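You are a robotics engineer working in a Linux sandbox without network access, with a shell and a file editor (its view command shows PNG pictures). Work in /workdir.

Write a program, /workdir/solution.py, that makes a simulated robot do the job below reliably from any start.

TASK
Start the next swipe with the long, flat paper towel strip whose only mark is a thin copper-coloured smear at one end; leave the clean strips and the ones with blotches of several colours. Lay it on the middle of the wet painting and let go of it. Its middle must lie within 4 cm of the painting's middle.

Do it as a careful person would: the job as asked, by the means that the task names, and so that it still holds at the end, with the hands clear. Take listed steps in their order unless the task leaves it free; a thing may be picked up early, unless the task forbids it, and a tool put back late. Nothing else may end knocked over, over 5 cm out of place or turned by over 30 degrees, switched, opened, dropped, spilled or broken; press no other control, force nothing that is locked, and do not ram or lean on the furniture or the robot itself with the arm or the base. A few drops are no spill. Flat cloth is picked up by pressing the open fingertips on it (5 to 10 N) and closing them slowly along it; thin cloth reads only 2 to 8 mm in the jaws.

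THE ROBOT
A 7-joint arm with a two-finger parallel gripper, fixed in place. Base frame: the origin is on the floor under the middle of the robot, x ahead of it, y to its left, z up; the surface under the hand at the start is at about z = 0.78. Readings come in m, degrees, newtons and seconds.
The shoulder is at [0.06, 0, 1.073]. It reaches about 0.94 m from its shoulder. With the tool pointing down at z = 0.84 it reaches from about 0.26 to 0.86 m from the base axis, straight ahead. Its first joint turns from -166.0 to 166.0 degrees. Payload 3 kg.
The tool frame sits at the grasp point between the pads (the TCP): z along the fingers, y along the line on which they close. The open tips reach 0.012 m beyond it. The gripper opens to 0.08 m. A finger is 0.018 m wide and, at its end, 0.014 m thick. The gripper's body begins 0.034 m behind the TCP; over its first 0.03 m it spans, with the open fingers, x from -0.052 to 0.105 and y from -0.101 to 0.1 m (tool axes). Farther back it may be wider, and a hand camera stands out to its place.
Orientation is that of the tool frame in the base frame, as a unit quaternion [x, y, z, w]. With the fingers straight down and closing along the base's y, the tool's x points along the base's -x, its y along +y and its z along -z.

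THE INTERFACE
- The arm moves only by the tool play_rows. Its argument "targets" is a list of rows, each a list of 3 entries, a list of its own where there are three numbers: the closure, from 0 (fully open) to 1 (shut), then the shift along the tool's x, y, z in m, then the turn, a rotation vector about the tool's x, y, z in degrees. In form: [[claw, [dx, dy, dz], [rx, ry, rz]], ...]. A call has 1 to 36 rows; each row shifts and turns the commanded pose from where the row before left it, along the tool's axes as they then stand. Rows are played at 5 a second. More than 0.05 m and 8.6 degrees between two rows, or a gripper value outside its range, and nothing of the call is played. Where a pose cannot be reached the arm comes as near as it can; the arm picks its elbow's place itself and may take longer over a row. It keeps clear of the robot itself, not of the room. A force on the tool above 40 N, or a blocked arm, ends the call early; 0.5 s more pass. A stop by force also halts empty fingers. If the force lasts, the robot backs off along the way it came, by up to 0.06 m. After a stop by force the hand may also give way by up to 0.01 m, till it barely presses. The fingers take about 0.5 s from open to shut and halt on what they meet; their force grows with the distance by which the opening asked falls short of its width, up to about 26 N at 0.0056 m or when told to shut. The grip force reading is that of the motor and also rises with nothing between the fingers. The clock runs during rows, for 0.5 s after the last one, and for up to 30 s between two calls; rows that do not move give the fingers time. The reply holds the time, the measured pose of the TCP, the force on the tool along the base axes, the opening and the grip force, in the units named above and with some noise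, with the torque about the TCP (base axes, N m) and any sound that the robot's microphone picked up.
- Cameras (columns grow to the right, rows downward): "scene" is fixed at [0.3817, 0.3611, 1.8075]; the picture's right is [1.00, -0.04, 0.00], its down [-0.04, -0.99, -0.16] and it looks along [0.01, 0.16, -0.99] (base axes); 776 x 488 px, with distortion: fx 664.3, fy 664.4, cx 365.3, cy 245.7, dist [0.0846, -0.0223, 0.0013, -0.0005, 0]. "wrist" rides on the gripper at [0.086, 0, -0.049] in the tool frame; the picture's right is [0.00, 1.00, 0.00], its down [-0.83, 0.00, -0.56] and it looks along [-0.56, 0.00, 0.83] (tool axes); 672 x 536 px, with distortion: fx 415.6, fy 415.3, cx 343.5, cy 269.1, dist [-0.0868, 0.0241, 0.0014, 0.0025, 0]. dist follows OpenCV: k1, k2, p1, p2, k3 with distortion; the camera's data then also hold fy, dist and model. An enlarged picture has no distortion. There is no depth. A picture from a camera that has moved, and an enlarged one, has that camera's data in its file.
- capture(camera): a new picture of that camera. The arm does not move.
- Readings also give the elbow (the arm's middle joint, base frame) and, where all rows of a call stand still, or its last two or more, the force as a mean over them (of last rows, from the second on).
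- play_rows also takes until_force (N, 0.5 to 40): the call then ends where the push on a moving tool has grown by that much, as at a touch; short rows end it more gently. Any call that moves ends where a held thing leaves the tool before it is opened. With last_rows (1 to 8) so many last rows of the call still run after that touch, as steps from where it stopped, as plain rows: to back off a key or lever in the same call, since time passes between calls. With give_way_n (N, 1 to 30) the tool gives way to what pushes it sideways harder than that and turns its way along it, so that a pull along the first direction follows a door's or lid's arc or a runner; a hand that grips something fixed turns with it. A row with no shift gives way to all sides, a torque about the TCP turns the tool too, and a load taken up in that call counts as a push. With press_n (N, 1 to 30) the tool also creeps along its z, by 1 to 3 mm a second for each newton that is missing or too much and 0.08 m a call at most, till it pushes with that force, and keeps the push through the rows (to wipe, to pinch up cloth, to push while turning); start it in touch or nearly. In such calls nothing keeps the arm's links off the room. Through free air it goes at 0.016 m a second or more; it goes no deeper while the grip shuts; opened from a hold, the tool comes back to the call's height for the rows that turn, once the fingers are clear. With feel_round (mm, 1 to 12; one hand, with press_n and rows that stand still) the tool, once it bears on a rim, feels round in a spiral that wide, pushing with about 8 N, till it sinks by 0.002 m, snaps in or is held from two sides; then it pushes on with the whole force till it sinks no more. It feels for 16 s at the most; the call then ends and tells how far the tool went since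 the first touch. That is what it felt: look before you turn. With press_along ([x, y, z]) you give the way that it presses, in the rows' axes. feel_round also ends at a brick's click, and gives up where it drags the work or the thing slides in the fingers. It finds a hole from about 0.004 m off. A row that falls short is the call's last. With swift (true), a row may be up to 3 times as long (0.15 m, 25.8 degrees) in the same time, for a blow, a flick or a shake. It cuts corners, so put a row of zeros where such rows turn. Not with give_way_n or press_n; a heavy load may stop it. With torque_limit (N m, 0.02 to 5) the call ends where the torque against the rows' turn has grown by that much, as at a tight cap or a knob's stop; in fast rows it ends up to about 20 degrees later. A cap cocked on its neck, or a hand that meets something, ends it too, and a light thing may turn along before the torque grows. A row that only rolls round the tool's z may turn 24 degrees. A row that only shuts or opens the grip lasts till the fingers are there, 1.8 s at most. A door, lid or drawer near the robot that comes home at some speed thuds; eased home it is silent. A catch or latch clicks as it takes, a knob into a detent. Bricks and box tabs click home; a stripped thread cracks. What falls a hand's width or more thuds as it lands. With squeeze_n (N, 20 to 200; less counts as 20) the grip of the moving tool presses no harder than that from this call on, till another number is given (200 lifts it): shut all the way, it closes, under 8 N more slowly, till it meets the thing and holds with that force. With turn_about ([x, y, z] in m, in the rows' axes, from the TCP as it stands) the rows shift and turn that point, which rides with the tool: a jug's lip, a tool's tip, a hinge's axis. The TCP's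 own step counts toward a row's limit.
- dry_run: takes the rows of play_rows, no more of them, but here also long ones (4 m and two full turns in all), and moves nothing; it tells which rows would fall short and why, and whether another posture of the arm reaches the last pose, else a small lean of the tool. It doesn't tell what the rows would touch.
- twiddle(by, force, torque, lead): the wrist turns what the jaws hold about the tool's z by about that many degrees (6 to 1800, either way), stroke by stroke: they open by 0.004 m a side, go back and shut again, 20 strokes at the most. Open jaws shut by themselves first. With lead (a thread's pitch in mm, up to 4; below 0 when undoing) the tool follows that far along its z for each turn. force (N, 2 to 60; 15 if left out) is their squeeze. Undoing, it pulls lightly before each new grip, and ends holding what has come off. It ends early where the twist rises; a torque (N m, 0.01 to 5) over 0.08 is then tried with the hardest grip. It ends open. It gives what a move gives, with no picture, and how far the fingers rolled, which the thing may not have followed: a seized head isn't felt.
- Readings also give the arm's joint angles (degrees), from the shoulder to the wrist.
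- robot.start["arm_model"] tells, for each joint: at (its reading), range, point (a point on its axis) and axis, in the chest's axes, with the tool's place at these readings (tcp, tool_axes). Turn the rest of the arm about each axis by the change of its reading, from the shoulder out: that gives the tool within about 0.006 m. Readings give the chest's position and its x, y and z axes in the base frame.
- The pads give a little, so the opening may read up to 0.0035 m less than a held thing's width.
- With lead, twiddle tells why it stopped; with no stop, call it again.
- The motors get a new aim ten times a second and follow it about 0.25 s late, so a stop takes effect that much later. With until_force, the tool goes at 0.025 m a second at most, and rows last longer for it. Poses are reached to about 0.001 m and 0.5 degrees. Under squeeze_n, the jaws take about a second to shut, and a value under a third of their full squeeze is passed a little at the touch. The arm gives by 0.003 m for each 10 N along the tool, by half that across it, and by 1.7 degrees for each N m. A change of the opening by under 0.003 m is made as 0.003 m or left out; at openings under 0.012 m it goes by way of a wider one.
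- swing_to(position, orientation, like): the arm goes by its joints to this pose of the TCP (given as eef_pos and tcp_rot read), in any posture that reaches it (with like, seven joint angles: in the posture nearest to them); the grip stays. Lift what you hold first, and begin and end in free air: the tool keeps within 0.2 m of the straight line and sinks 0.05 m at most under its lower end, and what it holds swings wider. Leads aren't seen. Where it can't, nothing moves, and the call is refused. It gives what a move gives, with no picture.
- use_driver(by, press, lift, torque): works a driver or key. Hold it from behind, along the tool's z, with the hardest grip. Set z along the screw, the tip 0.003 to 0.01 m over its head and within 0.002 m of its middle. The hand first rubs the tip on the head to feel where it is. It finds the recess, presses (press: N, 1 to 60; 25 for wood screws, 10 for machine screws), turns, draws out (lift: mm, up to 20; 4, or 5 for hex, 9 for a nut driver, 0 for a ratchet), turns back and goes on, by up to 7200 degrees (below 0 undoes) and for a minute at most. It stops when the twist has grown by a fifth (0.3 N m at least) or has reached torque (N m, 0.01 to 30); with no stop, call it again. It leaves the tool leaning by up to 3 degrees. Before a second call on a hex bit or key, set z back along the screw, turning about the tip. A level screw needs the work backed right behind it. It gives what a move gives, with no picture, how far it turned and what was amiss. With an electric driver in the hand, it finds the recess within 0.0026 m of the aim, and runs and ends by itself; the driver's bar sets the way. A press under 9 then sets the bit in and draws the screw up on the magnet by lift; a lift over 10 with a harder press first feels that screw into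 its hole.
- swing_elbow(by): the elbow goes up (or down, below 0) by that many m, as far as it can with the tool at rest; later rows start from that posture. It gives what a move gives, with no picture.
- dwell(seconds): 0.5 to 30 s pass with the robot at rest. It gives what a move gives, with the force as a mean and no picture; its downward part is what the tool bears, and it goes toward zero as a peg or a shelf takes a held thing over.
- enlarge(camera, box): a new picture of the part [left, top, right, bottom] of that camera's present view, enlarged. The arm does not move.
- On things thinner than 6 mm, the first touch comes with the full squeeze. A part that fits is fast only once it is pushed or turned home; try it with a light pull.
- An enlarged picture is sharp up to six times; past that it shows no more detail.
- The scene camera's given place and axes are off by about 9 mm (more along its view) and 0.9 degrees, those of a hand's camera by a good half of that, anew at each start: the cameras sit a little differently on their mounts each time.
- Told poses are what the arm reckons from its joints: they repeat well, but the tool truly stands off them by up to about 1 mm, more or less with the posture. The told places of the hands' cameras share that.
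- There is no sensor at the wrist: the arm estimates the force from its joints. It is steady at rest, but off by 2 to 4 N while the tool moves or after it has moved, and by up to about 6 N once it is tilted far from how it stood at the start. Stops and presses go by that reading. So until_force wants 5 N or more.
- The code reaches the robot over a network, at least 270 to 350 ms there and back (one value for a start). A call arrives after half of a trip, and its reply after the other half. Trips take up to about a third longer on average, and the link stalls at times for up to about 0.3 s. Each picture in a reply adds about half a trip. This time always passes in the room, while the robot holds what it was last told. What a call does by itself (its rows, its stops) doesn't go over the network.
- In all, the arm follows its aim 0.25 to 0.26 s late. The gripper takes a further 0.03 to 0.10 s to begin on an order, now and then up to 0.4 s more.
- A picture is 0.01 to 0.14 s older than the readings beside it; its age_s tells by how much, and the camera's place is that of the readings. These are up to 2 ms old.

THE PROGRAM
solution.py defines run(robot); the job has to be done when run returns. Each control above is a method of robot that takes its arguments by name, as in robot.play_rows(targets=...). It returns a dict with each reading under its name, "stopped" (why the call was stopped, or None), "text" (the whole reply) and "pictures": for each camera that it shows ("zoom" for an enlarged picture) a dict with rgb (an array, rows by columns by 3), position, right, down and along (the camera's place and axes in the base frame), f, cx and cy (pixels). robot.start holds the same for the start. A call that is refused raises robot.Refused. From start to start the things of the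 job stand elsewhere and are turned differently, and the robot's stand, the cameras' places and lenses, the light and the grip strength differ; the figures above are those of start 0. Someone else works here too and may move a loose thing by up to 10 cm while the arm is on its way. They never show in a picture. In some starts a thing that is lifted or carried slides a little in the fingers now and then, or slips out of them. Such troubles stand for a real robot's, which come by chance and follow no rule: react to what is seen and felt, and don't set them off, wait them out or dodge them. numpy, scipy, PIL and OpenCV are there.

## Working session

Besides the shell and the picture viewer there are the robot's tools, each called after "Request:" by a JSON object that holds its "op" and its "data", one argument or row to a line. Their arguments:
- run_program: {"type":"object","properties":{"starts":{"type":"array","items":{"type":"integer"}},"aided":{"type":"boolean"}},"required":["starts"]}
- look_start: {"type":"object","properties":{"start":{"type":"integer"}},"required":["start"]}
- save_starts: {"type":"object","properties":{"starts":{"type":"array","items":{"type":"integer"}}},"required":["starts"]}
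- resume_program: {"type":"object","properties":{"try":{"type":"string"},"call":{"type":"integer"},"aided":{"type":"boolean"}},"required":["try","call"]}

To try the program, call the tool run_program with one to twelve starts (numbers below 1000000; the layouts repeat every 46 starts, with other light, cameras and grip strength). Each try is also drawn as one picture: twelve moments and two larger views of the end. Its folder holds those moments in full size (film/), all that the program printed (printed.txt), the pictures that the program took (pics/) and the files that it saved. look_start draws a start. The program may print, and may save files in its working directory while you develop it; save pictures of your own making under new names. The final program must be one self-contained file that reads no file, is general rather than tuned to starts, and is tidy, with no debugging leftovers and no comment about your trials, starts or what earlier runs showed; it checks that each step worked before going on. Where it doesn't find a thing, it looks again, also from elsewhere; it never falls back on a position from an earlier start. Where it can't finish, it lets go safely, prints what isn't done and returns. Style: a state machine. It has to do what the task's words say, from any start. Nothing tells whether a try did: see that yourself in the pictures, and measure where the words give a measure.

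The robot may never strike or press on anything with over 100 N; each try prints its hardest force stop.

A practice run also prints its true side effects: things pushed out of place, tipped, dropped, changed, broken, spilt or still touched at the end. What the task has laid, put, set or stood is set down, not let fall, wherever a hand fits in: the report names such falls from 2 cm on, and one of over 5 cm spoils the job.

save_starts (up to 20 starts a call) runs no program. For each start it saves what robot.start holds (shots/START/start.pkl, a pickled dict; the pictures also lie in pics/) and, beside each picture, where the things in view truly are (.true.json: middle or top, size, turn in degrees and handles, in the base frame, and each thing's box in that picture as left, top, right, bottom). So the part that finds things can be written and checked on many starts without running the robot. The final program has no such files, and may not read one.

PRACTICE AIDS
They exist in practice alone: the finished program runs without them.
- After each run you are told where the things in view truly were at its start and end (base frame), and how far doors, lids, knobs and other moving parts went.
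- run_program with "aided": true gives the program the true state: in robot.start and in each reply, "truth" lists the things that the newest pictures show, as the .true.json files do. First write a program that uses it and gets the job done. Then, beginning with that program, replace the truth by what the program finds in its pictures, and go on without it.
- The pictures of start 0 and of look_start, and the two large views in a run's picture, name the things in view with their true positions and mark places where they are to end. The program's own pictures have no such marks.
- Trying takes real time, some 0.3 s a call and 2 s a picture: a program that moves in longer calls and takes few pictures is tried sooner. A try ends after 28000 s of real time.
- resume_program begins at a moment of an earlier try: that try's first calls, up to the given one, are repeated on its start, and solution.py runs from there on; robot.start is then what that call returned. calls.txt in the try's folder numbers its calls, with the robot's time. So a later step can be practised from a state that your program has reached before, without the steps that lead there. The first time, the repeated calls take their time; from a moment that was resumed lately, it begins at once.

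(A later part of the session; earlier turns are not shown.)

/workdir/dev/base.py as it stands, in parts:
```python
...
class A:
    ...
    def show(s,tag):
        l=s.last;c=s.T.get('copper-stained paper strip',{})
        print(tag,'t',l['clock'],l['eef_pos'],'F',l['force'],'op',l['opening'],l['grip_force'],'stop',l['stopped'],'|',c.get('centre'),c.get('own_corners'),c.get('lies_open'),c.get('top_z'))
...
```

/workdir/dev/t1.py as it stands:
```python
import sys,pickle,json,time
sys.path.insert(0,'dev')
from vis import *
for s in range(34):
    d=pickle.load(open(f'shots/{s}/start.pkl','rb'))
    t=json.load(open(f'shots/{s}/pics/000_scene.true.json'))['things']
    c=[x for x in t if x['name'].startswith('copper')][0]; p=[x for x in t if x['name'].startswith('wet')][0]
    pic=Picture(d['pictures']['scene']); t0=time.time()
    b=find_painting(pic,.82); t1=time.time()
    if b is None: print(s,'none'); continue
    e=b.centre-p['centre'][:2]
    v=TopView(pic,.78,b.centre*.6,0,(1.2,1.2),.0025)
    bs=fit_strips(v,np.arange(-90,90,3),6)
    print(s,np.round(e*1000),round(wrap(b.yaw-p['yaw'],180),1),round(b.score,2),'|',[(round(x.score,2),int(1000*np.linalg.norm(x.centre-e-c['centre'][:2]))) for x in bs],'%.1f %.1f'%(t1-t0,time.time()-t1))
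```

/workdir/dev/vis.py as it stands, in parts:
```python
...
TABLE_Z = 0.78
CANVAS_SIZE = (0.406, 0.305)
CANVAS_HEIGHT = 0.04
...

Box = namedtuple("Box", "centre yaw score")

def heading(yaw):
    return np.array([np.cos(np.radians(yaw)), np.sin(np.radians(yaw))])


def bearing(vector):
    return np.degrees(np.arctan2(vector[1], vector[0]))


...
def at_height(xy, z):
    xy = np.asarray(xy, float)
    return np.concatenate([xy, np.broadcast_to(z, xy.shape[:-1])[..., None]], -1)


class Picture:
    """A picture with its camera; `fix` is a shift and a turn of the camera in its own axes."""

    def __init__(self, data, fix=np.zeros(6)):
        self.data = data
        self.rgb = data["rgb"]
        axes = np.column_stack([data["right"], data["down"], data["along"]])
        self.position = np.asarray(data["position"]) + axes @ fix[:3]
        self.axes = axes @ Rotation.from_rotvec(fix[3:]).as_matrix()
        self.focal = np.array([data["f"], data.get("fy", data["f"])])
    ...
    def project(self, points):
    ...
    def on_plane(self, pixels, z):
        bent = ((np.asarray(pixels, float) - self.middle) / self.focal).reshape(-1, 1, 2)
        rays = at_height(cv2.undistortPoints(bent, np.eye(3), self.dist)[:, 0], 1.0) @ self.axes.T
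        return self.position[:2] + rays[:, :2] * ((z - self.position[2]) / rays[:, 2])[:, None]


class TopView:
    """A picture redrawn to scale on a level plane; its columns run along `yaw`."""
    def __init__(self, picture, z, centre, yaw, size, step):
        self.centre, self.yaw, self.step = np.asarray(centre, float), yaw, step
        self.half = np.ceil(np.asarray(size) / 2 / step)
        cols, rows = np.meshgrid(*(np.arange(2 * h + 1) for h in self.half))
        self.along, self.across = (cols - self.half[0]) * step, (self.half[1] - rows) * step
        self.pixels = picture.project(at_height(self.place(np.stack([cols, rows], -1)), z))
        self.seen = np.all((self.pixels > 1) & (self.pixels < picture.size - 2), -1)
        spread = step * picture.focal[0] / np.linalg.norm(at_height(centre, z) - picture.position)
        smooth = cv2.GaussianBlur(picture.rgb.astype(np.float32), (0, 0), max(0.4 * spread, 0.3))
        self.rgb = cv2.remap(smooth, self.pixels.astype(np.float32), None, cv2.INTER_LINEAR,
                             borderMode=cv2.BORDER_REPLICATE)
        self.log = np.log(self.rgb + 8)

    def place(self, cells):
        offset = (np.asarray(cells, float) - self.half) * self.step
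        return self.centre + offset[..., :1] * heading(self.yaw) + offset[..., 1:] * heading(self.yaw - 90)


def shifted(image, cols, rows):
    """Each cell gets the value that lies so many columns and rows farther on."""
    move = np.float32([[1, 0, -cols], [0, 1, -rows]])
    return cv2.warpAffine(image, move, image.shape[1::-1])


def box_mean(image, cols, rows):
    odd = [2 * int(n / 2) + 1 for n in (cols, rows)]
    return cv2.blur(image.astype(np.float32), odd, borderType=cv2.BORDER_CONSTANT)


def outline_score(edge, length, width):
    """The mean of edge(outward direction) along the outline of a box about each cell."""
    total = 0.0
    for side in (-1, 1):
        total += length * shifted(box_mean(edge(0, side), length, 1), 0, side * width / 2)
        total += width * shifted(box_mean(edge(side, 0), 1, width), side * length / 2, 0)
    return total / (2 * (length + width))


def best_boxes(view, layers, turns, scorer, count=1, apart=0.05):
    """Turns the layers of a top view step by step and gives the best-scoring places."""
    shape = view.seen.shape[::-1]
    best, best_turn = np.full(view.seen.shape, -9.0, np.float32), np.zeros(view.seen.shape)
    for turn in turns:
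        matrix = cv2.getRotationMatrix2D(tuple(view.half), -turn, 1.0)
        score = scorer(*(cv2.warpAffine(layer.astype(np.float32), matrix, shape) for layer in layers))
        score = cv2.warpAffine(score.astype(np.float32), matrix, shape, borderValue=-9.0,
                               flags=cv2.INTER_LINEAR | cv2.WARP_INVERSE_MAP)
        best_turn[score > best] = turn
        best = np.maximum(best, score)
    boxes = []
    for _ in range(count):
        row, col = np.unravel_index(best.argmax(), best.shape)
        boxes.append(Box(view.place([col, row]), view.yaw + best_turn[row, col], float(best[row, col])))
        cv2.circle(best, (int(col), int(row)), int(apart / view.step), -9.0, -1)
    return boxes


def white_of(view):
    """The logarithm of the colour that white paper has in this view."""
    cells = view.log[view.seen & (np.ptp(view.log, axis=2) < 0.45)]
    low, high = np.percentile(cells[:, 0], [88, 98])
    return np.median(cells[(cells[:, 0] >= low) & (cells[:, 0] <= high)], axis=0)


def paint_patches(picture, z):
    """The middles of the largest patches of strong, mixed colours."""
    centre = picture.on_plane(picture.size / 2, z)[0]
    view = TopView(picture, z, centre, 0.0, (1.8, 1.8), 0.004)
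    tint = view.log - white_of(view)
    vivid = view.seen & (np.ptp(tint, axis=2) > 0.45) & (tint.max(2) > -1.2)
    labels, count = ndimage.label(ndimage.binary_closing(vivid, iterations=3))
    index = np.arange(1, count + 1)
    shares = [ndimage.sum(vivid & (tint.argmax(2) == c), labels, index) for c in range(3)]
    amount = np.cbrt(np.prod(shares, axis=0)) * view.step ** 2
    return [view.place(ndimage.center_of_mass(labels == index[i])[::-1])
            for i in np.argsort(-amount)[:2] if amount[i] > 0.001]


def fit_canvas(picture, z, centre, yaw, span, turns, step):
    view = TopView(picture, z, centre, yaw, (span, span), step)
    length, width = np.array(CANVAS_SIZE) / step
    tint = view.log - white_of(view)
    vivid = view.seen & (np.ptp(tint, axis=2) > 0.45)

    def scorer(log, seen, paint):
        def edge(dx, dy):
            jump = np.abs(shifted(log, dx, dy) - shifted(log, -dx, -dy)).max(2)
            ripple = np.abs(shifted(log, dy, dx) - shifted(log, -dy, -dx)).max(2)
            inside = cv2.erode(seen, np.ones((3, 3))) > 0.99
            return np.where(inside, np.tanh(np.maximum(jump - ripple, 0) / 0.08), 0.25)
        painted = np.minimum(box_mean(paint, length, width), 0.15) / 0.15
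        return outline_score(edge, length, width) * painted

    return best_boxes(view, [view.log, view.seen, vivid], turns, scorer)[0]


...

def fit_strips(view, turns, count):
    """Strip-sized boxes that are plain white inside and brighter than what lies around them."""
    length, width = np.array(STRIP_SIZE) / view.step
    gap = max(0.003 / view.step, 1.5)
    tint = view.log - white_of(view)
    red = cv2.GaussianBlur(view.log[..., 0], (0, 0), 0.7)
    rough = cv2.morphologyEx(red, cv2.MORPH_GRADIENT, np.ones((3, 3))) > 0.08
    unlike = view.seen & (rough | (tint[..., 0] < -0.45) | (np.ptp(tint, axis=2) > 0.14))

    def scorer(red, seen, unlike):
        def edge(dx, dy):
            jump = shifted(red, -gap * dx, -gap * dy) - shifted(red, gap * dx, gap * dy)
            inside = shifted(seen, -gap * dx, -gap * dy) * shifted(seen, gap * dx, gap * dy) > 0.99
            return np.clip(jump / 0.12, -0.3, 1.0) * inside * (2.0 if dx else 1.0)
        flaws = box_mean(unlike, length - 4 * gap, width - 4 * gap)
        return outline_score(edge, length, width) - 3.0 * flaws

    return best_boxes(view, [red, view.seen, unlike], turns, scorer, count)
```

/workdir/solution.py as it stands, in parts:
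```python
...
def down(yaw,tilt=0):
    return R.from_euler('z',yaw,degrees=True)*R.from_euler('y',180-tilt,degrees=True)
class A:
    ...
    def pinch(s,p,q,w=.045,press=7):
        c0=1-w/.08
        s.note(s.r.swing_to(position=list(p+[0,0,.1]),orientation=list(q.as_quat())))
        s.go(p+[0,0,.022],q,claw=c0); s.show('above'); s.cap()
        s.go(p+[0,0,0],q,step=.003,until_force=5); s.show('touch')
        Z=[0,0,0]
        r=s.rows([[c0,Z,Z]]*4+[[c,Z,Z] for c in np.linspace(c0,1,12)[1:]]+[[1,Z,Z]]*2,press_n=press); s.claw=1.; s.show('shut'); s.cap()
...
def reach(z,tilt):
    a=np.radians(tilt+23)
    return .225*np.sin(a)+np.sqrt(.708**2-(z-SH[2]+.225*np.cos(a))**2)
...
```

Request:
{"op": "run_program", "data": {
  "starts": [47,93,139,185,231],
  "aided": true
}}

```text
start 47: the program ran to its end; ended at 33 s after 17 calls; force stops 0; side effects: none; picture: runs/010_start47/film.png
truly, at the start (base frame, m): copper-stained paper strip middle [0.273, 0.436, 0.781], its own corners [[0.382, 0.477, 0.782], [0.343, 0.53, 0.782], [0.164, 0.394, 0.78], [0.204, 0.342, 0.787]], 100% lying open; wet painting middle [0.597, 0.651, 0.801], turned 42.0 degrees; torch igniter middle [-0.018, 0.654, 0.908], slid to -0.0 (shut 0.0, open 0.006); torch gas knob middle [-0.035, 0.672, 0.936], turned to 0.0 degrees (shut 0.0, open 90.0); butane torch middle [-0.049, 0.686, 0.853], turned 135.0 degrees; used paper strip middle [0.286, 0.579, 0.783], its own corners [[0.306, 0.501, 0.782], [0.353, 0.534, 0.782], [0.264, 0.657, 0.782], [0.22, 0.626, 0.782]], 100% lying open; used paper strip middle [0.255, 0.649, 0.785], its own corners [[0.229, 0.576, 0.782], [0.294, 0.579, 0.782], [0.266, 0.652, 0.784], [0.208, 0.683, 0.787]], 84% lying open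; lid middle [-0.035, 0.813, 0.858], turned 145.0 degrees; silicone spatula middle [0.243, 0.813, 0.834], turned 175.0 degrees; wooden stirring stick middle [0.156, 0.82, 0.781], turned -139.0 degrees; silicone oil bottle middle [-0.035, 0.813, 0.821], turned 145.0 degrees; paint cup middle [0.284, 0.81, 0.802], turned 135.0 degrees; wooden stirring stick middle [0.127, 0.837, 0.781], turned -134.0 degrees; wooden stirring stick middle [0.099, 0.854, 0.781], turned -129.0 degrees
truly, at the end (base frame, m): copper-stained paper strip middle [0.583, 0.65, 0.829], its own corners [[0.641, 0.688, 0.821], [0.579, 0.709, 0.822], [0.504, 0.585, 0.821], [0.557, 0.547, 0.827]], 74% lying open; wet painting middle [0.597, 0.651, 0.801], turned 42.0 degrees; torch gas knob middle [-0.035, 0.672, 0.936], turned to 0.0 degrees (shut 0.0, open 90.0); torch igniter middle [-0.018, 0.654, 0.908], slid to -0.0 (shut 0.0, open 0.006); butane torch middle [-0.049, 0.686, 0.853], turned 135.0 degrees
truly, parts that move: torch igniter slides from 0 (shut) to 6 (open) mm: -0 at the start, -0 to -0 on the way, -0 at the end; torch gas knob turns from 0 (shut) to 90 (open) degrees: 0 at the start, 0 to 0 on the way, 0 at the end
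PARAM 0.05 0.035 0.004 7
lift tcp (0, 0, 137) op 0.0018 mid (18, 2, 111) [(80, -26, 45), (63, 38, 48), (-65, 36, 110), (-72, -17, 142)] 0.5 0.922 
tilt 4 -0.035
over tcp (-35, 0, 89) op 0.0018 mid (-16, 5, 65) [(54, -10, 3), (22, 48, 4), (-105, 20, 55), (-101, -27, 97)] 0.52 0.918 
up tcp (-85, 0, 125) op 0.0559 mid (-10, 10, 8) [(57, -10, 0), (33, 51, 1), (-110, 30, 0), (-106, -35, 6)] 0.74 0.844

start 93: the program ran to its end; ended at 35 s after 17 calls; force stops 0; side effects: none; picture: runs/010_start93/film.png
truly, at the start (base frame, m): copper-stained paper strip middle [0.273, 0.436, 0.781], its own corners [[0.382, 0.477, 0.782], [0.343, 0.53, 0.782], [0.164, 0.394, 0.78], [0.204, 0.342, 0.787]], 100% lying open; wet painting middle [0.597, 0.651, 0.801], turned 42.0 degrees; torch igniter middle [-0.018, 0.654, 0.908], slid to -0.0 (shut 0.0, open 0.006); torch gas knob middle [-0.035, 0.672, 0.936], turned to 0.0 degrees (shut 0.0, open 90.0); butane torch middle [-0.049, 0.686, 0.853], turned 135.0 degrees; used paper strip middle [0.286, 0.579, 0.783], its own corners [[0.306, 0.501, 0.782], [0.353, 0.534, 0.782], [0.264, 0.657, 0.782], [0.22, 0.626, 0.782]], 100% lying open; used paper strip middle [0.255, 0.649, 0.785], its own corners [[0.229, 0.576, 0.782], [0.294, 0.579, 0.782], [0.266, 0.652, 0.784], [0.208, 0.683, 0.787]], 84% lying open; paper towel strip middle [0.375, 0.233, 0.78], its own corners [[0.443, 0.139, 0.78], [0.481, 0.185, 0.78], [0.307, 0.328, 0.78], [0.269, 0.281, 0.78]], 100% lying open
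truly, at the end (base frame, m): copper-stained paper strip middle [0.59, 0.647, 0.826], its own corners [[0.66, 0.676, 0.821], [0.608, 0.718, 0.821], [0.497, 0.595, 0.823], [0.542, 0.551, 0.824]], 78% lying open; wet painting middle [0.597, 0.651, 0.801], turned 42.0 degrees; torch gas knob middle [-0.035, 0.672, 0.936], turned to 0.0 degrees (shut 0.0, open 90.0); torch igniter middle [-0.018, 0.654, 0.908], slid to -0.0 (shut 0.0, open 0.006); butane torch middle [-0.049, 0.686, 0.853], turned 135.0 degrees
truly, parts that move: torch igniter slides from 0 (shut) to 6 (open) mm: -0 at the start, -0 to -0 on the way, -0 at the end; torch gas knob turns from 0 (shut) to 90 (open) degrees: 0 at the start, 0 to 0 on the way, 0 at the end
PARAM 0.042 0.03 -0.004 7
lift tcp (-1, -1, 136) op 0.0019 mid (17, 2, 115) [(90, -31, 62), (76, 33, 61), (-73, 39, 116), (-81, -18, 131)] 0.56 0.92 
tilt 6 -0.03
over tcp (-29, 2, 89) op 0.0019 mid (-9, 4, 70) [(66, -28, 23), (50, 36, 19), (-98, 41, 65), (-105, -19, 81)] 0.58 0.918 
up tcp (-80, 0, 124) op 0.0559 mid (-8, 3, 5) [(59, -33, 0), (59, 34, 0), (-107, 42, 2), (-112, -21, 3)] 0.78 0.841

start 139: the program ran to its end; ended at 45 s after 17 calls; force stops 0; side effects: none; picture: runs/010_start139/film.png
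truly, at the start (base frame, m): copper-stained paper strip middle [0.273, 0.436, 0.781], its own corners [[0.382, 0.477, 0.782], [0.343, 0.53, 0.782], [0.164, 0.394, 0.78], [0.204, 0.342, 0.787]], 100% lying open; wet painting middle [0.597, 0.651, 0.801], turned 42.0 degrees; torch gas knob middle [-0.035, 0.672, 0.936], turned to 0.0 degrees (shut 0.0, open 90.0); torch igniter middle [-0.018, 0.654, 0.908], slid to -0.0 (shut 0.0, open 0.006); butane torch middle [-0.049, 0.686, 0.853], turned 135.0 degrees; lid middle [-0.035, 0.813, 0.858], turned 145.0 degrees; used paper strip middle [0.255, 0.649, 0.785], its own corners [[0.229, 0.576, 0.782], [0.294, 0.579, 0.782], [0.266, 0.652, 0.784], [0.208, 0.683, 0.787]], 84% lying open; used paper strip middle [0.286, 0.579, 0.783], its own corners [[0.306, 0.501, 0.782], [0.353, 0.534, 0.782], [0.264, 0.657, 0.782], [0.22, 0.626, 0.782]], 100% lying open; silicone oil bottle middle [-0.035, 0.813, 0.821], turned 145.0 degrees; wooden stirring stick middle [0.156, 0.82, 0.781], turned -139.0 degrees; wooden stirring stick middle [0.127, 0.837, 0.781], turned -134.0 degrees
truly, at the end (base frame, m): copper-stained paper strip middle [0.593, 0.649, 0.826], its own corners [[0.692, 0.702, 0.822], [0.643, 0.747, 0.821], [0.497, 0.607, 0.821], [0.537, 0.556, 0.829]], 84% lying open; wet painting middle [0.597, 0.651, 0.801], turned 42.0 degrees; torch gas knob middle [-0.035, 0.672, 0.936], turned to 0.0 degrees (shut 0.0, open 90.0); torch igniter middle [-0.018, 0.654, 0.908], slid to -0.0 (shut 0.0, open 0.006); butane torch middle [-0.049, 0.686, 0.853], turned 135.0 degrees
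truly, parts that move: torch gas knob turns from 0 (shut) to 90 (open) degrees: 0 at the start, 0 to 0 on the way, 0 at the end; torch igniter slides from 0 (shut) to 6 (open) mm: -0 at the start, -0 to -0 on the way, -0 at the end
PARAM 0.05 0.025 0 7
lift tcp (-1, 0, 137) op 0.002 mid (15, 0, 116) [(81, -45, 65), (79, 21, 61), (-69, 49, 118), (-84, -13, 130)] 0.6 0.92 
tilt 7 -0.025
over tcp (-25, -1, 88) op 0.002 mid (-8, 0, 69) [(63, -44, 27), (53, 20, 17), (-89, 47, 84), (-101, -5, 48)] 0.52 0.917 
up tcp (-76, 0, 123) op 0.0562 mid (-4, 2, 5) [(100, -41, 1), (103, 26, 0), (-98, 49, 0), (-111, -14, 8)] 0.84 0.841

start 185: the program ran to its end; ended at 37 s after 17 calls; force stops 0; side effects: none; picture: runs/010_start185/film.png
truly, at the start (base frame, m): copper-stained paper strip middle [0.273, 0.436, 0.781], its own corners [[0.382, 0.477, 0.782], [0.343, 0.53, 0.782], [0.164, 0.394, 0.78], [0.204, 0.342, 0.787]], 100% lying open; wet painting middle [0.597, 0.651, 0.801], turned 42.0 degrees; paper towel strip middle [0.375, 0.233, 0.78], its own corners [[0.443, 0.139, 0.78], [0.481, 0.185, 0.78], [0.307, 0.328, 0.78], [0.269, 0.281, 0.78]], 100% lying open; drip pad middle [0.556, 0.555, 0.781], its own corners [[0.96, 0.547, 0.781], [0.549, 0.959, 0.781], [0.153, 0.563, 0.781], [0.564, 0.151, 0.781]], 100% lying open; used paper strip middle [0.286, 0.579, 0.783], its own corners [[0.306, 0.501, 0.782], [0.353, 0.534, 0.782], [0.264, 0.657, 0.782], [0.22, 0.626, 0.782]], 100% lying open; paper towel strip middle [0.685, 0.201, 0.78], its own corners [[0.745, 0.268, 0.78], [0.689, 0.291, 0.782], [0.625, 0.133, 0.78], [0.681, 0.111, 0.78]], 100% lying open; paper towel strip middle [0.687, 0.201, 0.782], its own corners [[0.776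, 0.276, 0.781], [0.726, 0.31, 0.781], [0.599, 0.125, 0.78], [0.648, 0.091, 0.78]], 100% lying open; paper towel strip middle [0.683, 0.192, 0.781], its own corners [[0.756, 0.259, 0.781], [0.704, 0.289, 0.782], [0.61, 0.124, 0.78], [0.663, 0.094, 0.78]], 100% lying open; used paper strip middle [0.255, 0.649, 0.785], its own corners [[0.229, 0.576, 0.782], [0.294, 0.579, 0.782], [0.266, 0.652, 0.784], [0.208, 0.683, 0.787]], 84% lying open; paper towel strip middle [0.691, 0.193, 0.783], its own corners [[0.798, 0.238, 0.78], [0.762, 0.285, 0.783], [0.583, 0.148, 0.78], [0.62, 0.101, 0.782]], 100% lying open; paper towel strip middle [0.7, 0.202, 0.782], its own corners [[0.802, 0.259, 0.78], [0.76, 0.302, 0.781], [0.598, 0.146, 0.781], [0.64, 0.103, 0.782]], 100% lying open; paper towel strip middle [0.708, 0.212, 0.781], its own corners [[0.79, 0.295, 0.78], [0.738, 0.325, 0.782], [0.627, 0.129, 0.781], [0.679, 0.1, 0.781]], 100% lying open; paper towel strip middle [0.689, 0.175, 0.785], its own corners [[0.803, 0.197, 0.791], [0.777, 0.251, 0.783], [0.575, 0.153, 0.78], [0.601, 0.099, 0.78]], 100% lying open; silicone spatula middle [0.81, 0.372, 0.836], turned -98.0 degrees; old paint brush middle [0.731, 0.15, 0.789], turned 42.0 degrees; paint cup middle [0.816, 0.413, 0.803], turned 135.0 degrees
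truly, at the end (base frame, m): copper-stained paper strip middle [0.597, 0.648, 0.825], its own corners [[0.7, 0.689, 0.822], [0.659, 0.74, 0.821], [0.498, 0.614, 0.821], [0.533, 0.561, 0.829]], 82% lying open; wet painting middle [0.597, 0.651, 0.801], turned 42.0 degrees; torch gas knob middle [-0.035, 0.672, 0.936], turned to 0.0 degrees (shut 0.0, open 90.0); torch igniter middle [-0.018, 0.654, 0.908], slid to -0.0 (shut 0.0, open 0.006); butane torch middle [-0.049, 0.686, 0.853], turned 135.0 degrees
truly, parts that move: torch igniter slides from 0 (shut) to 6 (open) mm: -0 at the start, -0 to -0 on the way, -0 at the end; torch gas knob turns from 0 (shut) to 90 (open) degrees: 0 at the start, 0 to 0 on the way, 0 at the end
PARAM 0.05 0.03 -0.004 7
lift tcp (0, 0, 138) op 0.0017 mid (20, -1, 117) [(84, -49, 67), (85, 16, 61), (-60, 49, 116), (-78, -7, 140)] 0.57 0.921 
tilt 6 -0.03
over tcp (-30, -2, 89) op 0.0017 mid (-10, -4, 72) [(52, -55, 29), (53, 9, 19), (-88, 47, 63), (-106, -10, 84)] 0.58 0.919 
up tcp (-81, 0, 124) op 0.0558 mid (-2, -2, 4) [(95, -55, 1), (108, 9, 0), (-92, 53, 0), (-110, -8, 8)] 0.82 0.841

start 231: the program ran to its end; ended at 34 s after 17 calls; force stops 0; side effects: none; picture: runs/010_start231/film.png
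truly, at the start (base frame, m): copper-stained paper strip middle [0.273, 0.436, 0.781], its own corners [[0.382, 0.477, 0.782], [0.343, 0.53, 0.782], [0.164, 0.394, 0.78], [0.204, 0.342, 0.787]], 100% lying open; wet painting middle [0.597, 0.651, 0.801], turned 42.0 degrees; paper towel strip middle [0.375, 0.233, 0.78], its own corners [[0.443, 0.139, 0.78], [0.481, 0.185, 0.78], [0.307, 0.328, 0.78], [0.269, 0.281, 0.78]], 100% lying open; used paper strip middle [0.286, 0.579, 0.783], its own corners [[0.306, 0.501, 0.782], [0.353, 0.534, 0.782], [0.264, 0.657, 0.782], [0.22, 0.626, 0.782]], 100% lying open; drip pad middle [0.556, 0.555, 0.781], its own corners [[0.96, 0.547, 0.781], [0.549, 0.959, 0.781], [0.153, 0.563, 0.781], [0.564, 0.151, 0.781]], 100% lying open; used paper strip middle [0.255, 0.649, 0.785], its own corners [[0.229, 0.576, 0.782], [0.294, 0.579, 0.782], [0.266, 0.652, 0.784], [0.208, 0.683, 0.787]], 84% lying open
truly, at the end (base frame, m): copper-stained paper strip middle [0.593, 0.646, 0.825], its own corners [[0.691, 0.701, 0.822], [0.643, 0.746, 0.821], [0.499, 0.602, 0.821], [0.539, 0.553, 0.832]], 88% lying open; wet painting middle [0.597, 0.651, 0.801], turned 42.0 degrees; torch gas knob middle [-0.035, 0.672, 0.936], turned to 0.0 degrees (shut 0.0, open 90.0); torch igniter middle [-0.018, 0.654, 0.908], slid to -0.0 (shut 0.0, open 0.006); butane torch middle [-0.049, 0.686, 0.853], turned 135.0 degrees
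truly, parts that move: torch igniter slides from 0 (shut) to 6 (open) mm: -0 at the start, -0 to -0 on the way, -0 at the end; torch gas knob turns from 0 (shut) to 90 (open) degrees: 0 at the start, 0 to 0 on the way, 0 at the end
PARAM 0.042 0.035 0.004 7
lift tcp (-1, 0, 137) op 0.0018 mid (16, -2, 111) [(74, -39, 45), (77, 27, 51), (-60, 46, 116), (-74, -10, 143)] 0.56 0.923 
tilt 4 -0.035
over tcp (-34, 0, 90) op 0.0018 mid (-16, 0, 66) [(48, -35, 5), (41, 30, 6), (-93, 44, 67), (-106, -13, 94)] 0.58 0.916 
up tcp (-85, 1, 124) op 0.0557 mid (-6, 0, 4) [(98, -41, 1), (103, 25, 0), (-100, 44, 0), (-113, -18, 11)] 0.88 0.84
```

```bash
cd /workdir; python - <<'E'
s=open('dev/vis.py').read()
a=s.index('def fit_canvas'); b=s.index('def fit_strips')
s=s[:a]+'''def fit_canvas(picture, z, centre, yaw, span, turns, step, slack):
    """The canvas-sized box with the clearest outline; its sides may be off by `slack` cells."""
    view = TopView(picture, z, centre, yaw, (span, span), step)
    length, width = np.array(CANVAS_SIZE) / step
    vivid = view.seen & (np.ptp(view.log - white_of(view), axis=2) > 0.45)
    seen = ndimage.binary_erosion(view.seen, iterations=2)

    def scorer(grey, seen, paint):
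        def edge(dx, dy):
            jump = shifted(grey, -dx, -dy) - shifted(grey, dx, dy)
            ripple = np.abs(shifted(grey, dy, dx) - shifted(grey, -dy, -dx))
            sharp = np.tanh(np.maximum(np.abs(jump) - ripple, 0) / 0.08)
            sharp *= np.where(jump > 0, 1.0, 0.6) * (1 - shifted(paint, 2 * dx, 2 * dy))
            return np.where(seen > 0.99, sharp, 0.25)
        painted = np.minimum(box_mean(paint, length, width), 0.12) / 0.12
        return outline_score(edge, length, width, slack) * painted

    return best_boxes(view, [view.log.mean(2), seen, vivid], turns, scorer)[0]


def find_painting(picture, z):
    for centre in paint_patches(picture, z):
        box = fit_canvas(picture, z, centre, 0.0, 0.76, np.arange(-90, 90, 1.5), 0.003, 2)
        if box.score > 0.45:
            return fit_canvas(picture, z, box.centre, box.yaw, 0.48, np.arange(-2, 2.1, 0.5), 0.002, 2)
    return None


'''+s[b:]
a=s.index('def outline_score'); b=s.index('def best_boxes')
s=s[:a]+'''def outline_score(edge, length, width, slack=0):
    """The mean of edge(outward direction) along the outline of a box about each cell."""
    total = 0.0
    for dx, dy in ((1, 0), (-1, 0), (0, 1), (0, -1)):
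        line = box_mean(edge(dx, dy), abs(dy) * length, abs(dx) * width)
        tries = [shifted(line, dx * (length / 2 + n), dy * (width / 2 + n)) - 0.01 * n * n
                 for n in range(-slack, slack + 1)]
        total += np.max(tries, axis=0) * (width if dx else length)
    return total / (2 * (length + width))


'''+s[b:]
s+='''

def matching_cells(first, second, usable, radius):
    """Pairs of cells that show the same spot in two top views with the same grid."""
    a, b = (cv2.GaussianBlur(view.log.mean(2), (0, 0), 1.0) for view in (first, second))
    half, far = 12, int(radius / first.step)
    inner = [ndimage.minimum_filter(mask, 2 * half + 3, mode="constant")
             for mask in (usable & first.seen, second.seen)]
    corners = cv2.goodFeaturesToTrack(a, 120, 0.003, 8, mask=inner[0].astype(np.uint8), blockSize=7)
    b, allowed = np.pad(b, far + half, "edge"), np.pad(inner[1], far)
    pairs = []
    for col, row in [] if corners is None else corners[:, 0].astype(int):
        patch = a[row - half:row + half + 1, col - half:col + half + 1]
        around = b[row:row + 2 * (far + half) + 1, col:col + 2 * (far + half) + 1]
        match = cv2.matchTemplate(around, patch, cv2.TM_CCOEFF_NORMED)
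        _, peak, _, (u, v) = cv2.minMaxLoc(match * allowed[row:row + 2 * far + 1, col:col + 2 * far + 1])
        if peak > 0.85 and 0 < u < 2 * far and 0 < v < 2 * far:
            fine = [np.clip(0.5 * (m[0] - m[2]) / min(m[0] - 2 * m[1] + m[2], -1e-6), -1, 1)
                    for m in (match[v, u - 1:u + 2], match[v - 1:v + 2, u])]
            pairs.append([[col, row], [col + u + fine[0] - far, row + v + fine[1] - far]])
    return np.array(pairs).reshape(-1, 2, 2)


def agreeing(before, after, tolerance):
    """Marks the pairs of places that one shift, turn and scale explains."""
    if len(before) < 4:
        return np.zeros(len(before), bool)
    _, inliers = cv2.estimateAffinePartial2D(1000 * before, 1000 * after,
                                             ransacReprojThreshold=1000 * tolerance)
    return inliers[:, 0] > 0


def inside(places, box, size, margin=0.0):
    offset = places - box.centre
    return ((np.abs(offset @ heading(box.yaw)) < size[0] / 2 + margin)
            & (np.abs(offset @ heading(box.yaw + 90)) < size[1] / 2 + margin))


Tie = namedtuple("Tie", "scene wrist scene_pixels wrist_pixels on_canvas")


def tie_pictures(scene, wrist, painting, z, centre, on_canvas):
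    """Spots on the canvas, or on the table, that both cameras show."""
    views = [TopView(picture, z, centre, 0.0, (0.6, 0.6), 0.0015) for picture in (scene, wrist)]
    views[1].seen &= views[1].pixels[..., 1] < FINGER_ROW * wrist.size[1]
    if on_canvas:
        usable = inside(views[0].places, painting, CANVAS_SIZE)
    else:
        usable = ~inside(views[0].places, painting, CANVAS_SIZE, 0.03)
    pairs = matching_cells(*views, usable, 0.06)
    places = [view.place(pairs[:, i]) for i, view in enumerate(views)]
    keep = agreeing(*places, 0.004)
    if keep.sum() < 5:
        return None
    pixels = [picture.project(at_height(spots[keep], z)) for picture, spots in zip((scene, wrist), places)]
    return Tie(scene.data, wrist.data, *pixels, on_canvas)


def calibrate(ties):
    """The mounting errors of both cameras and the canvas's height that make the ties agree."""
    spread = np.r_[0.009, 0.009, 0.018, np.radians([0.9] * 3), [0.004] * 3, np.radians([0.5] * 3), 0.01]

    def misfit(scaled):
        x = scaled * spread
        gaps = []
        for tie in ties:
            z = TABLE_Z + (CANVAS_HEIGHT + x[12]) * tie.on_canvas
            gaps.append(Picture(tie.scene, x[:6]).on_plane(tie.scene_pixels, z)
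                        - Picture(tie.wrist, x[6:12]).on_plane(tie.wrist_pixels, z))
        gaps = np.concatenate(gaps).ravel() / 0.001
        return np.r_[np.sign(gaps) * np.sqrt(np.log1p(gaps ** 2)) / 2, scaled]

    x = least_squares(misfit, np.zeros(13)).x * spread
    return x[:6], x[6:12], CANVAS_HEIGHT + x[12]
'''
s=s.replace('''        self.pixels = picture.project(at_height(self.place(np.stack([cols, rows], -1)), z))
''','''        self.places = self.place(np.stack([cols, rows], -1))
        self.pixels = picture.project(at_height(self.places, z))
''').replace("UP = np","FINGER_ROW = 0.7\nUP = np")
open('dev/vis.py','w').write(s)
E
cat > dev/t4.py <<'E'
import sys,pickle,time
sys.path.insert(0,'dev')
from vis import *
np.set_printoptions(precision=1,suppress=True,linewidth=200)
for s in (2,11,20,30):
    D=pickle.load(open(f'runs/008_start{s}/data.pkl','rb')); T=D['w3_T']
    P=np.array(T['wet painting']['centre'][:2]); c=T['copper-stained paper strip']; oc=np.array(c['own_corners']); cc=oc.mean(0)[:2]; yaw=bearing(oc[1]-oc[2]+oc[0]-oc[3])
    b=find_painting(Picture(D['scene']),.82); t0=time.time()
    ties=[tie_pictures(Picture(D[a]),Picture(D[w]),b,z,ce,oncv) for a,w,z,ce,oncv in (('zp','w1',.82,b.centre,True),('scene','w1',.78,b.centre*.85,False),('zw','w2',.78,cc,False),('zw','w3',.78,cc,False))]
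    print(s,[len(t.scene_pixels) if t else 0 for t in ties])
    fs,fw,h=calibrate([t for t in ties if t])
    print('  scene',fs[:3]*1000,np.degrees(fs[3:]),'wrist',fw[:3]*1000,np.degrees(fw[3:]),'h %.1f'%(h*1000),'t %.1f'%(time.time()-t0))
    b2=find_painting(Picture(D['zp'],fs),.78+h); print('  painting err',(b.centre-P)*1000,(b2.centre-P)*1000,round(b2.score,2))
    for k,f in (('zs',fs),('w2',fw),('w3',fw),('w4',fw),('w3',fw*0)):
        v=TopView(Picture(D[k],f),.7805,cc,yaw,(.34,.2),.001); x=fit_strips(v,np.arange(-6,6.1,.5),1)[0]
        e=x.centre-cc; print('  ',k,np.array([e@heading(yaw),e@heading(yaw+90)])*1000,'%.1f %.2f'%(x.yaw-yaw,x.score),end='')
    print()
E
python dev/t4.py; python dev/t1.py | cut -c1-75
```

```text
2 [39, 19, 55, 10]
  scene [-4.8 -2.8 20.9] [ 0.5 -0.3  0.2] wrist [ 0.1  7.8 -8.9] [0.2 0.1 0.1] h 41.3 t 0.4
  painting err [-6.5 -3.8] [2.3 6.9] 0.78
   zs [2. 6.] 1.0 0.60   w2 [4. 6.] 0.5 0.82   w3 [3. 6.] 0.5 0.80   w4 [-122.    4.] 1.0 0.45   w3 [3. 5.] 0.0 0.66
11 [38, 15, 41, 9]
  scene [-6.3  2.2 -9.1] [-0.2 -0.4  0.1] wrist [ 0.6 -1.1  2.1] [0.1 0.3 0.1] h 38.7 t 0.3
  painting err [-3.6 16.1] [-2.8  2.4] 0.82
   zs [-4.  6.] 0.0 0.54   w2 [-1.  4.] -0.5 0.81   w3 [-1.  6.] 0.5 0.84   w4 [-136.    5.] 1.0 0.50   w3 [3. 3.] 0.0 0.85
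20 [49, 18, 50, 12]
  scene [ 3.8 -0.4 31. ] [ 0.5  0.6 -0.5] wrist [-1.1  5.  -5.7] [ 0.4 -0.1  0.2] h 40.1 t 0.3
  painting err [22.2 11.2] [-0.8  2.9] 0.58
   zs [1. 1.] 1.0 0.82   w2 [2. 0.] 0.0 0.83   w3 [ 1. -0.] 0.0 0.86   w4 [-134.    0.] 0.0 0.49   w3 [2. 3.] 1.0 0.75
30 [25, 8, 37, 7]
  scene [ 7.   3.7 24.5] [-1.3  0.6  0.2] wrist [-0.3  1.7 -6.5] [ 0.3 -0.1 -0.3] h 39.6 t 0.4
  painting err [-35.3  10.4] [0.6 5.6] 0.77
   zs [-0.  8.] 0.0 0.29   w2 [3. 6.] 0.0 0.83   w3 [2. 5.] 0.0 0.86   w4 [-132.    4.] 0.0 0.48   w3 [5. 7.] 0.5 0.76
0 [-1.  9.] 0.0 0.78 | [(1.07, 229), (0.82, 5), (0.79, 493), (0.61, 368), (
1 [-13.  -2.] 0.0 0.66 | [(1.05, 226), (0.82, 0), (0.79, 491), (0.61, 57), 
2 [-6. -4.] 0.0 0.82 | [(1.08, 230), (0.82, 3), (0.78, 496), (0.61, 465), (
3 [-12.  11.] -0.5 0.86 | [(0.77, 493), (0.61, 333), (0.61, 528), (0.6, 499
4 [-19.   8.] 0.0 0.64 | [(0.93, 223), (0.78, 6), (0.73, 487), (0.61, 404),
5 [-23. -26.] 0.5 0.69 | [(1.12, 230), (0.83, 494), (0.83, 4), (0.61, 335),
6 [ -5. -11.] 0.0 0.76 | [(0.82, 9), (0.82, 499), (0.61, 409), (0.6, 554), 
7 [-16.  -6.] -0.5 0.81 | [(1.11, 222), (0.84, 6), (0.61, 528), (0.61, 471)
8 [-16.  18.] 0.0 0.78 | [(1.02, 227), (0.82, 4), (0.76, 493), (0.62, 437),
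9 [-11.   2.] -0.5 0.72 | [(0.92, 221), (0.72, 7), (0.71, 485), (0.63, 372)
10 [ -7. -12.] 0.0 0.75 | [(1.12, 232), (0.85, 6), (0.82, 497), (0.62, 307)
11 [-4. 16.] -1.0 0.78 | [(1.04, 220), (0.8, 4), (0.74, 485), (0.62, 418), 
12 [-2.  9.] 0.5 0.86 | [(1.05, 237), (0.84, 10), (0.62, 428), (0.61, 526),
13 [-14.  10.] 0.0 0.79 | [(1.13, 232), (0.82, 12), (0.8, 497), (0.62, 405)
14 [4. 4.] 0.0 0.79 | [(0.99, 225), (0.82, 3), (0.75, 487), (0.62, 358), (0
15 [10.  0.] 0.5 0.8 | [(0.82, 5), (0.8, 497), (0.61, 460), (0.61, 401), (0
16 [  3. -29.] -0.5 0.74 | [(1.07, 226), (0.83, 8), (0.8, 494), (0.61, 415)
17 [ 4. 25.] -1.0 0.68 | [(0.82, 11), (0.78, 489), (0.6, 455), (0.6, 440), 
18 [ 10. -16.] 0.5 0.79 | [(0.84, 12), (0.62, 428), (0.62, 468), (0.6, 399)
19 [-7. 14.] 0.0 0.8 | [(0.96, 224), (0.77, 3), (0.74, 486), (0.62, 478), (
20 [22. 11.] 0.0 0.62 | [(1.06, 229), (0.82, 9), (0.81, 497), (0.62, 319), 
21 [ -8. -11.] 0.5 0.81 | [(1.08, 223), (0.83, 5), (0.77, 490), (0.61, 417)
22 [7. 5.] 1.0 0.71 | [(1.06, 230), (0.82, 3), (0.8, 495), (0.61, 512), (0.
23 [17. 13.] 0.5 0.82 | [(0.95, 222), (0.8, 2), (0.75, 488), (0.64, 522), (
24 [-0. -3.] 0.0 0.83 | [(0.83, 8), (0.63, 495), (0.62, 455), (0.61, 347), 
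25 [-8. 14.] 0.0 0.81 | [(1.04, 221), (0.81, 4), (0.62, 488), (0.62, 590), 
26 [ 24. -15.] 0.0 0.81 | [(1.01, 230), (0.8, 5), (0.61, 570), (0.61, 420),
27 [-37.   3.] -0.5 0.81 | [(1.0, 219), (0.8, 7), (0.7, 485), (0.62, 551), 
28 [11. 13.] 1.0 0.81 | [(1.03, 231), (0.79, 2), (0.72, 491), (0.63, 381), 
29 [-6. 21.] -0.5 0.75 | [(0.84, 1), (0.79, 490), (0.62, 475), (0.61, 487),
30 [-36.  11.] 0.0 0.8 | [(1.13, 233), (0.81, 495), (0.8, 20), (0.62, 471),
31 [  7. -19.] -1.0 0.84 | [(1.08, 228), (0.84, 5), (0.82, 489), (0.62, 463
32 [-3.  4.] 1.5 0.69 | [(1.11, 238), (0.84, 11), (0.8, 502), (0.61, 410), 
33 [-1. -4.] -0.5 0.84 | [(1.01, 222), (0.79, 486), (0.78, 5), (0.63, 469),
```

```bash
cd /workdir; cat > dev/main.py <<'E'
"""Lays the paper towel strip with the copper smear at its end on the middle of the wet painting.

The scene camera finds the painting and tells the strips apart. Two looks with the wrist camera
calibrate both cameras and give the canvas's height. The strip is pinched across its width near
its middle, which raises a ridge that keeps it spread out, and is set down with the hand leaning
outward for reach. A last picture measures where it lies.
"""
from collections import Counter, namedtuple
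from enum import Enum, auto

import cv2
import numpy as np
from scipy import ndimage
from scipy.optimize import least_squares
from scipy.spatial.transform import Rotation

# Lengths are in metres, angles in degrees, forces in newtons.
TABLE_Z = 0.78
CANVAS_SIZE = (0.406, 0.305)
CANVAS_HEIGHT = 0.04            # first guess; it is measured
STRIP_SIZE = (0.225, 0.065)
TOLERANCE = 0.04

SHOULDER = np.array([0.06, 0.0])
UPRIGHT_REACH = 0.79            # from the shoulder, with the fingers straight down
FULL_OPENING = 0.08
TIP_LENGTH = 0.0135             # from the TCP to a surface that the tips touch through paper
BODY_CORNER = (0.105, 0.034)    # of the gripper's body: beside the TCP and behind it
FINGER_ROW = 0.7                # the fingers show below this share of the wrist picture
TRAVEL_Z = 1.07

PINCH_OPENING = 0.043
PINCH_FORCE = 7.0
PINCH_LEAD = 0.017              # the strip's middle lies this far ahead of the fingers
HELD_OPENING = 0.0007
RELEASE_GAP = 0.011             # keeps the hand out of the wet paint

# Geometry

Box = namedtuple("Box", "centre yaw score")
Pose = namedtuple("Pose", "place z yaw tilt", defaults=[0.0])
Tie = namedtuple("Tie", "scene wrist scene_pixels wrist_pixels on_canvas")


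def heading(yaw):
    return np.array([np.cos(np.radians(yaw)), np.sin(np.radians(yaw))])


def bearing(vector):
    return np.degrees(np.arctan2(vector[1], vector[0]))


def wrap(angle, period=360.0):
    return (angle + period / 2) % period - period / 2


def distance(a, b):
    return float(np.linalg.norm(a - b))


def at_height(places, z):
    places = np.asarray(places, float)
    return np.concatenate([places, np.full(places.shape[:-1] + (1,), z)], -1)


def inside(places, box, size, margin=0.0):
    offset = places - box.centre
    return ((np.abs(offset @ heading(box.yaw)) < size[0] / 2 + margin)
            & (np.abs(offset @ heading(box.yaw + 90)) < size[1] / 2 + margin))


def outward(box):
    """The same box with its yaw pointing away from the robot."""
    away = bearing(box.centre - SHOULDER)
    return box._replace(yaw=away + wrap(box.yaw - away, 180))


def circle(centre, radius):
    return centre + radius * heading(np.arange(0, 360, 15)).T


# Pictures

class Picture:
    """A picture with its camera; `fix` is a shift and a turn of the camera in its own axes."""

    def __init__(self, data, fix):
        self.data = data
        self.rgb = data["rgb"]
        axes = np.column_stack([data["right"], data["down"], data["along"]])
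        self.position = np.asarray(data["position"]) + axes @ fix[:3]
        self.axes = axes @ Rotation.from_rotvec(fix[3:]).as_matrix()
        self.focal = np.array([data["f"], data.get("fy", data["f"])])
        self.middle = np.array([data["cx"], data["cy"]])
        self.dist = np.asarray(data.get("dist", np.zeros(5)), float)
        self.size = np.array(self.rgb.shape[1::-1])

    def project(self, points):
        local = (points - self.position) @ self.axes
        depth = np.maximum(local[..., 2], 1e-3)
        x, y = local[..., 0] / depth, local[..., 1] / depth
        k1, k2, p1, p2, k3 = self.dist
        r2 = x * x + y * y
        radial = 1 + r2 * (k1 + r2 * (k2 + r2 * k3))
        bent = np.stack([x * radial + 2 * p1 * x * y + p2 * (r2 + 2 * x * x),
                         y * radial + p1 * (r2 + 2 * y * y) + 2 * p2 * x * y], -1)
        in_field = r2 < np.sum((0.65 * self.size / self.focal) ** 2)
        return np.where(in_field[..., None], bent, np.stack([x, y], -1)) * self.focal + self.middle

    def on_plane(self, pixels, z):
        bent = ((np.asarray(pixels, float) - self.middle) / self.focal).reshape(-1, 1, 2)
        rays = at_height(cv2.undistortPoints(bent, np.eye(3), self.dist)[:, 0], 1.0) @ self.axes.T
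        return self.position[:2] + rays[:, :2] * ((z - self.position[2]) / rays[:, 2])[:, None]


class TopView:
    """A picture's log colours, redrawn to scale on a level plane; columns run along `yaw`."""

    def __init__(self, picture, z, centre, yaw, span, step):
        self.centre, self.yaw, self.step = centre, yaw, step
        self.half = int(np.ceil(span / 2 / step))
        cells = np.arange(2 * self.half + 1)
        self.places = self.place(np.stack(np.meshgrid(cells, cells), -1))
        pixels = picture.project(at_height(self.places, z))
        limit = picture.size * [1, picture.data.get("clear_rows", 1)] - 2
        self.seen = np.all((pixels > 1) & (pixels < limit), -1)
        spread = step * picture.focal[0] / distance(at_height(centre, z), picture.position)
        smooth = cv2.GaussianBlur(picture.rgb.astype(np.float32), (0, 0), max(0.4 * spread, 0.3))
        self.log = np.log(8 + cv2.remap(smooth, pixels.astype(np.float32), None, cv2.INTER_LINEAR,
                                        borderMode=cv2.BORDER_REPLICATE))

    def place(self, cells):
        offset = (np.asarray(cells, float) - self.half) * self.step
        return (self.centre + offset[..., :1] * heading(self.yaw)
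                + offset[..., 1:] * heading(self.yaw - 90))

    def tint(self):
        """The log colours relative to the white of this view."""
        pale = self.log[self.seen & (np.ptp(self.log, axis=2) < 0.45)]
        if len(pale) < 100:
            return self.log - np.log(255)
        low, high = np.percentile(pale[:, 0], [88, 98])
        return self.log - np.median(pale[(pale[:, 0] >= low) & (pale[:, 0] <= high)], axis=0)


# Fitting boxes to top views

def shifted(image, cols, rows):
    """Each cell gets the value that lies so many columns and rows farther on."""
    return cv2.warpAffine(image, np.float32([[1, 0, -cols], [0, 1, -rows]]), image.shape[::-1])


def box_mean(image, cols, rows):
    odd = [2 * int(n / 2) + 1 for n in (cols, rows)]
    return cv2.blur(image.astype(np.float32), odd, borderType=cv2.BORDER_CONSTANT)


def best_boxes(view, layers, turns, scorer, count=1):
    """Scores the layers of a top view at each turn and gives the best places, the best first."""
    shape = view.seen.shape
    best, best_turn = np.full(shape, -9.0, np.float32), np.zeros(shape)
    for turn in turns:
        matrix = cv2.getRotationMatrix2D((view.half, view.half), -float(turn), 1.0)
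        turned = [cv2.warpAffine(layer.astype(np.float32), matrix, shape) for layer in layers]
        score = cv2.warpAffine(scorer(*turned).astype(np.float32), matrix, shape, borderValue=-9.0,
                               flags=cv2.INTER_LINEAR | cv2.WARP_INVERSE_MAP)
        best_turn[score > best] = turn
        best = np.maximum(best, score)
    boxes = []
    for _ in range(count):
        row, col = np.unravel_index(best.argmax(), shape)
        boxes.append(Box(view.places[row, col], view.yaw + best_turn[row, col], best[row, col]))
        best[inside(view.places, boxes[-1], STRIP_SIZE, 0.01)] = -9.0
    return boxes


# The painting

def paint_patches(picture, z):
    """The middles of the largest patches of strong, mixed colours."""
    view = TopView(picture, z, picture.on_plane(picture.size / 2, z)[0], 0.0, 1.8, 0.004)
    tint = view.tint()
    vivid = view.seen & (np.ptp(tint, axis=2) > 0.45) & (tint.max(2) > -1.2)
    labels, count = ndimage.label(ndimage.binary_closing(vivid, iterations=3))
    index = np.arange(1, count + 1)
    shares = [ndimage.sum(vivid & (tint.argmax(2) == c), labels, index) for c in range(3)]
    amount = np.cbrt(np.prod(shares, axis=0)) * view.step ** 2
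    return [view.places[labels == index[i]].mean(0)
            for i in np.argsort(-amount)[:2] if amount[i] > 0.001]


def fit_canvas(view, turns):
    """The canvas-sized box that holds paint and has the clearest outline."""
    length, width = np.array(CANVAS_SIZE) / view.step

    def scorer(grey, seen, paint):
        outline = 0.0
        for dx, dy in ((1, 0), (-1, 0), (0, 1), (0, -1)):
            drop = shifted(grey, -dx, -dy) - shifted(grey, dx, dy)
            ripple = np.abs(shifted(grey, dy, dx) - shifted(grey, -dy, -dx))
            edge = np.tanh(np.maximum(np.abs(drop) - ripple, 0) / 0.08)
            edge *= np.where(drop > 0, 1.0, 0.6) * (1 - shifted(paint, 2 * dx, 2 * dy))
            side = box_mean(np.where(seen > 0.99, edge, 0.25), abs(dy) * length, abs(dx) * width)
            tries = [shifted(side, dx * (length / 2 + slack), dy * (width / 2 + slack))
                     - 0.01 * slack ** 2 for slack in range(-2, 3)]
            outline += np.max(tries, axis=0) * (width if dx else length) / (2 * (length + width))
        return outline * np.minimum(box_mean(paint, length, width) / 0.12, 1)

    vivid = view.seen & (np.ptp(view.tint(), axis=2) > 0.45)
    layers = [view.log.mean(2), ndimage.binary_erosion(view.seen, iterations=2), vivid]
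    return best_boxes(view, layers, turns, scorer)[0]


def find_painting(picture, z):
    for centre in paint_patches(picture, z):
        box = fit_canvas(TopView(picture, z, centre, 0.0, 0.76, 0.003), np.arange(-90, 90, 1.5))
        if box.score > 0.45:
            view = TopView(picture, z, box.centre, box.yaw, 0.48, 0.002)
            return fit_canvas(view, np.arange(-2, 2.1, 0.5))
    return None


# The strips

def fit_strips(view, turns, count):
    """Strip-sized boxes that are plain white and stand out at both sides, wherever they can."""
    length, width = np.array(STRIP_SIZE) / view.step
    gap = max(0.003 / view.step, 1.5)

    def scorer(red, seen, flawed):
        def edge(dx, dy):
            drop = shifted(red, -gap * dx, -gap * dy) - shifted(red, gap * dx, gap * dy)
            steep = shifted(red, -dx, -dy) - shifted(red, dx, dy)
            shown = shifted(seen, -gap * dx, -gap * dy) * shifted(seen, gap * dx, gap * dy) > 0.99
            strength = np.clip(drop / 0.12, -0.3, 1.0) + 0.1 * np.tanh(steep / 0.2)
            return shifted(strength * shown, dx * length / 2, dy * width / 2)

        sides = np.minimum(edge(0, 1), edge(0, -1))
        score = length * box_mean(sides, length, 1)
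        for dx in (-1, 1):
            corners = shifted(box_mean(sides, width / 2, 1), dx * (length - width / 2) / 2, 0)
            score += width * np.minimum(box_mean(edge(dx, 0), 1, width), corners)
        return score / (length + width) - 2 * box_mean(flawed, length - 4 * gap, width - 4 * gap)

    tint = view.tint()
    smooth = cv2.GaussianBlur(view.log[..., 0], (0, 0), 0.7)
    rough = cv2.morphologyEx(smooth, cv2.MORPH_GRADIENT, np.ones((3, 3))) > 0.1
    flaws = view.seen & (rough | (tint[..., 0] < -0.55) | (np.ptp(tint, axis=2) > 0.18))
    boxes = best_boxes(view, [smooth, view.seen, flaws], turns, scorer, count)
    return [outward(box) for box in boxes if box.score > 0.36]


def smear_distance(picture, strip):
    """How far the nearest thin copper smear is from an end of a strip that has no other mark."""
    view = TopView(picture, TABLE_Z, strip.centre, strip.yaw, 0.46, 0.0007)
    face = view.seen & inside(view.places, strip, STRIP_SIZE, -0.009)
    if not face.any():
        return np.inf
    tint = view.log - np.median(view.log[face], axis=0)
    warmth, redness = tint[..., 0] - tint[..., 2], tint[..., 0] - tint[..., 1]
    copper = (view.seen & (warmth > 0.22) & (tint[..., 0] > -0.5)
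              & (redness > 0.35 * warmth) & (redness < 0.85 * warmth))
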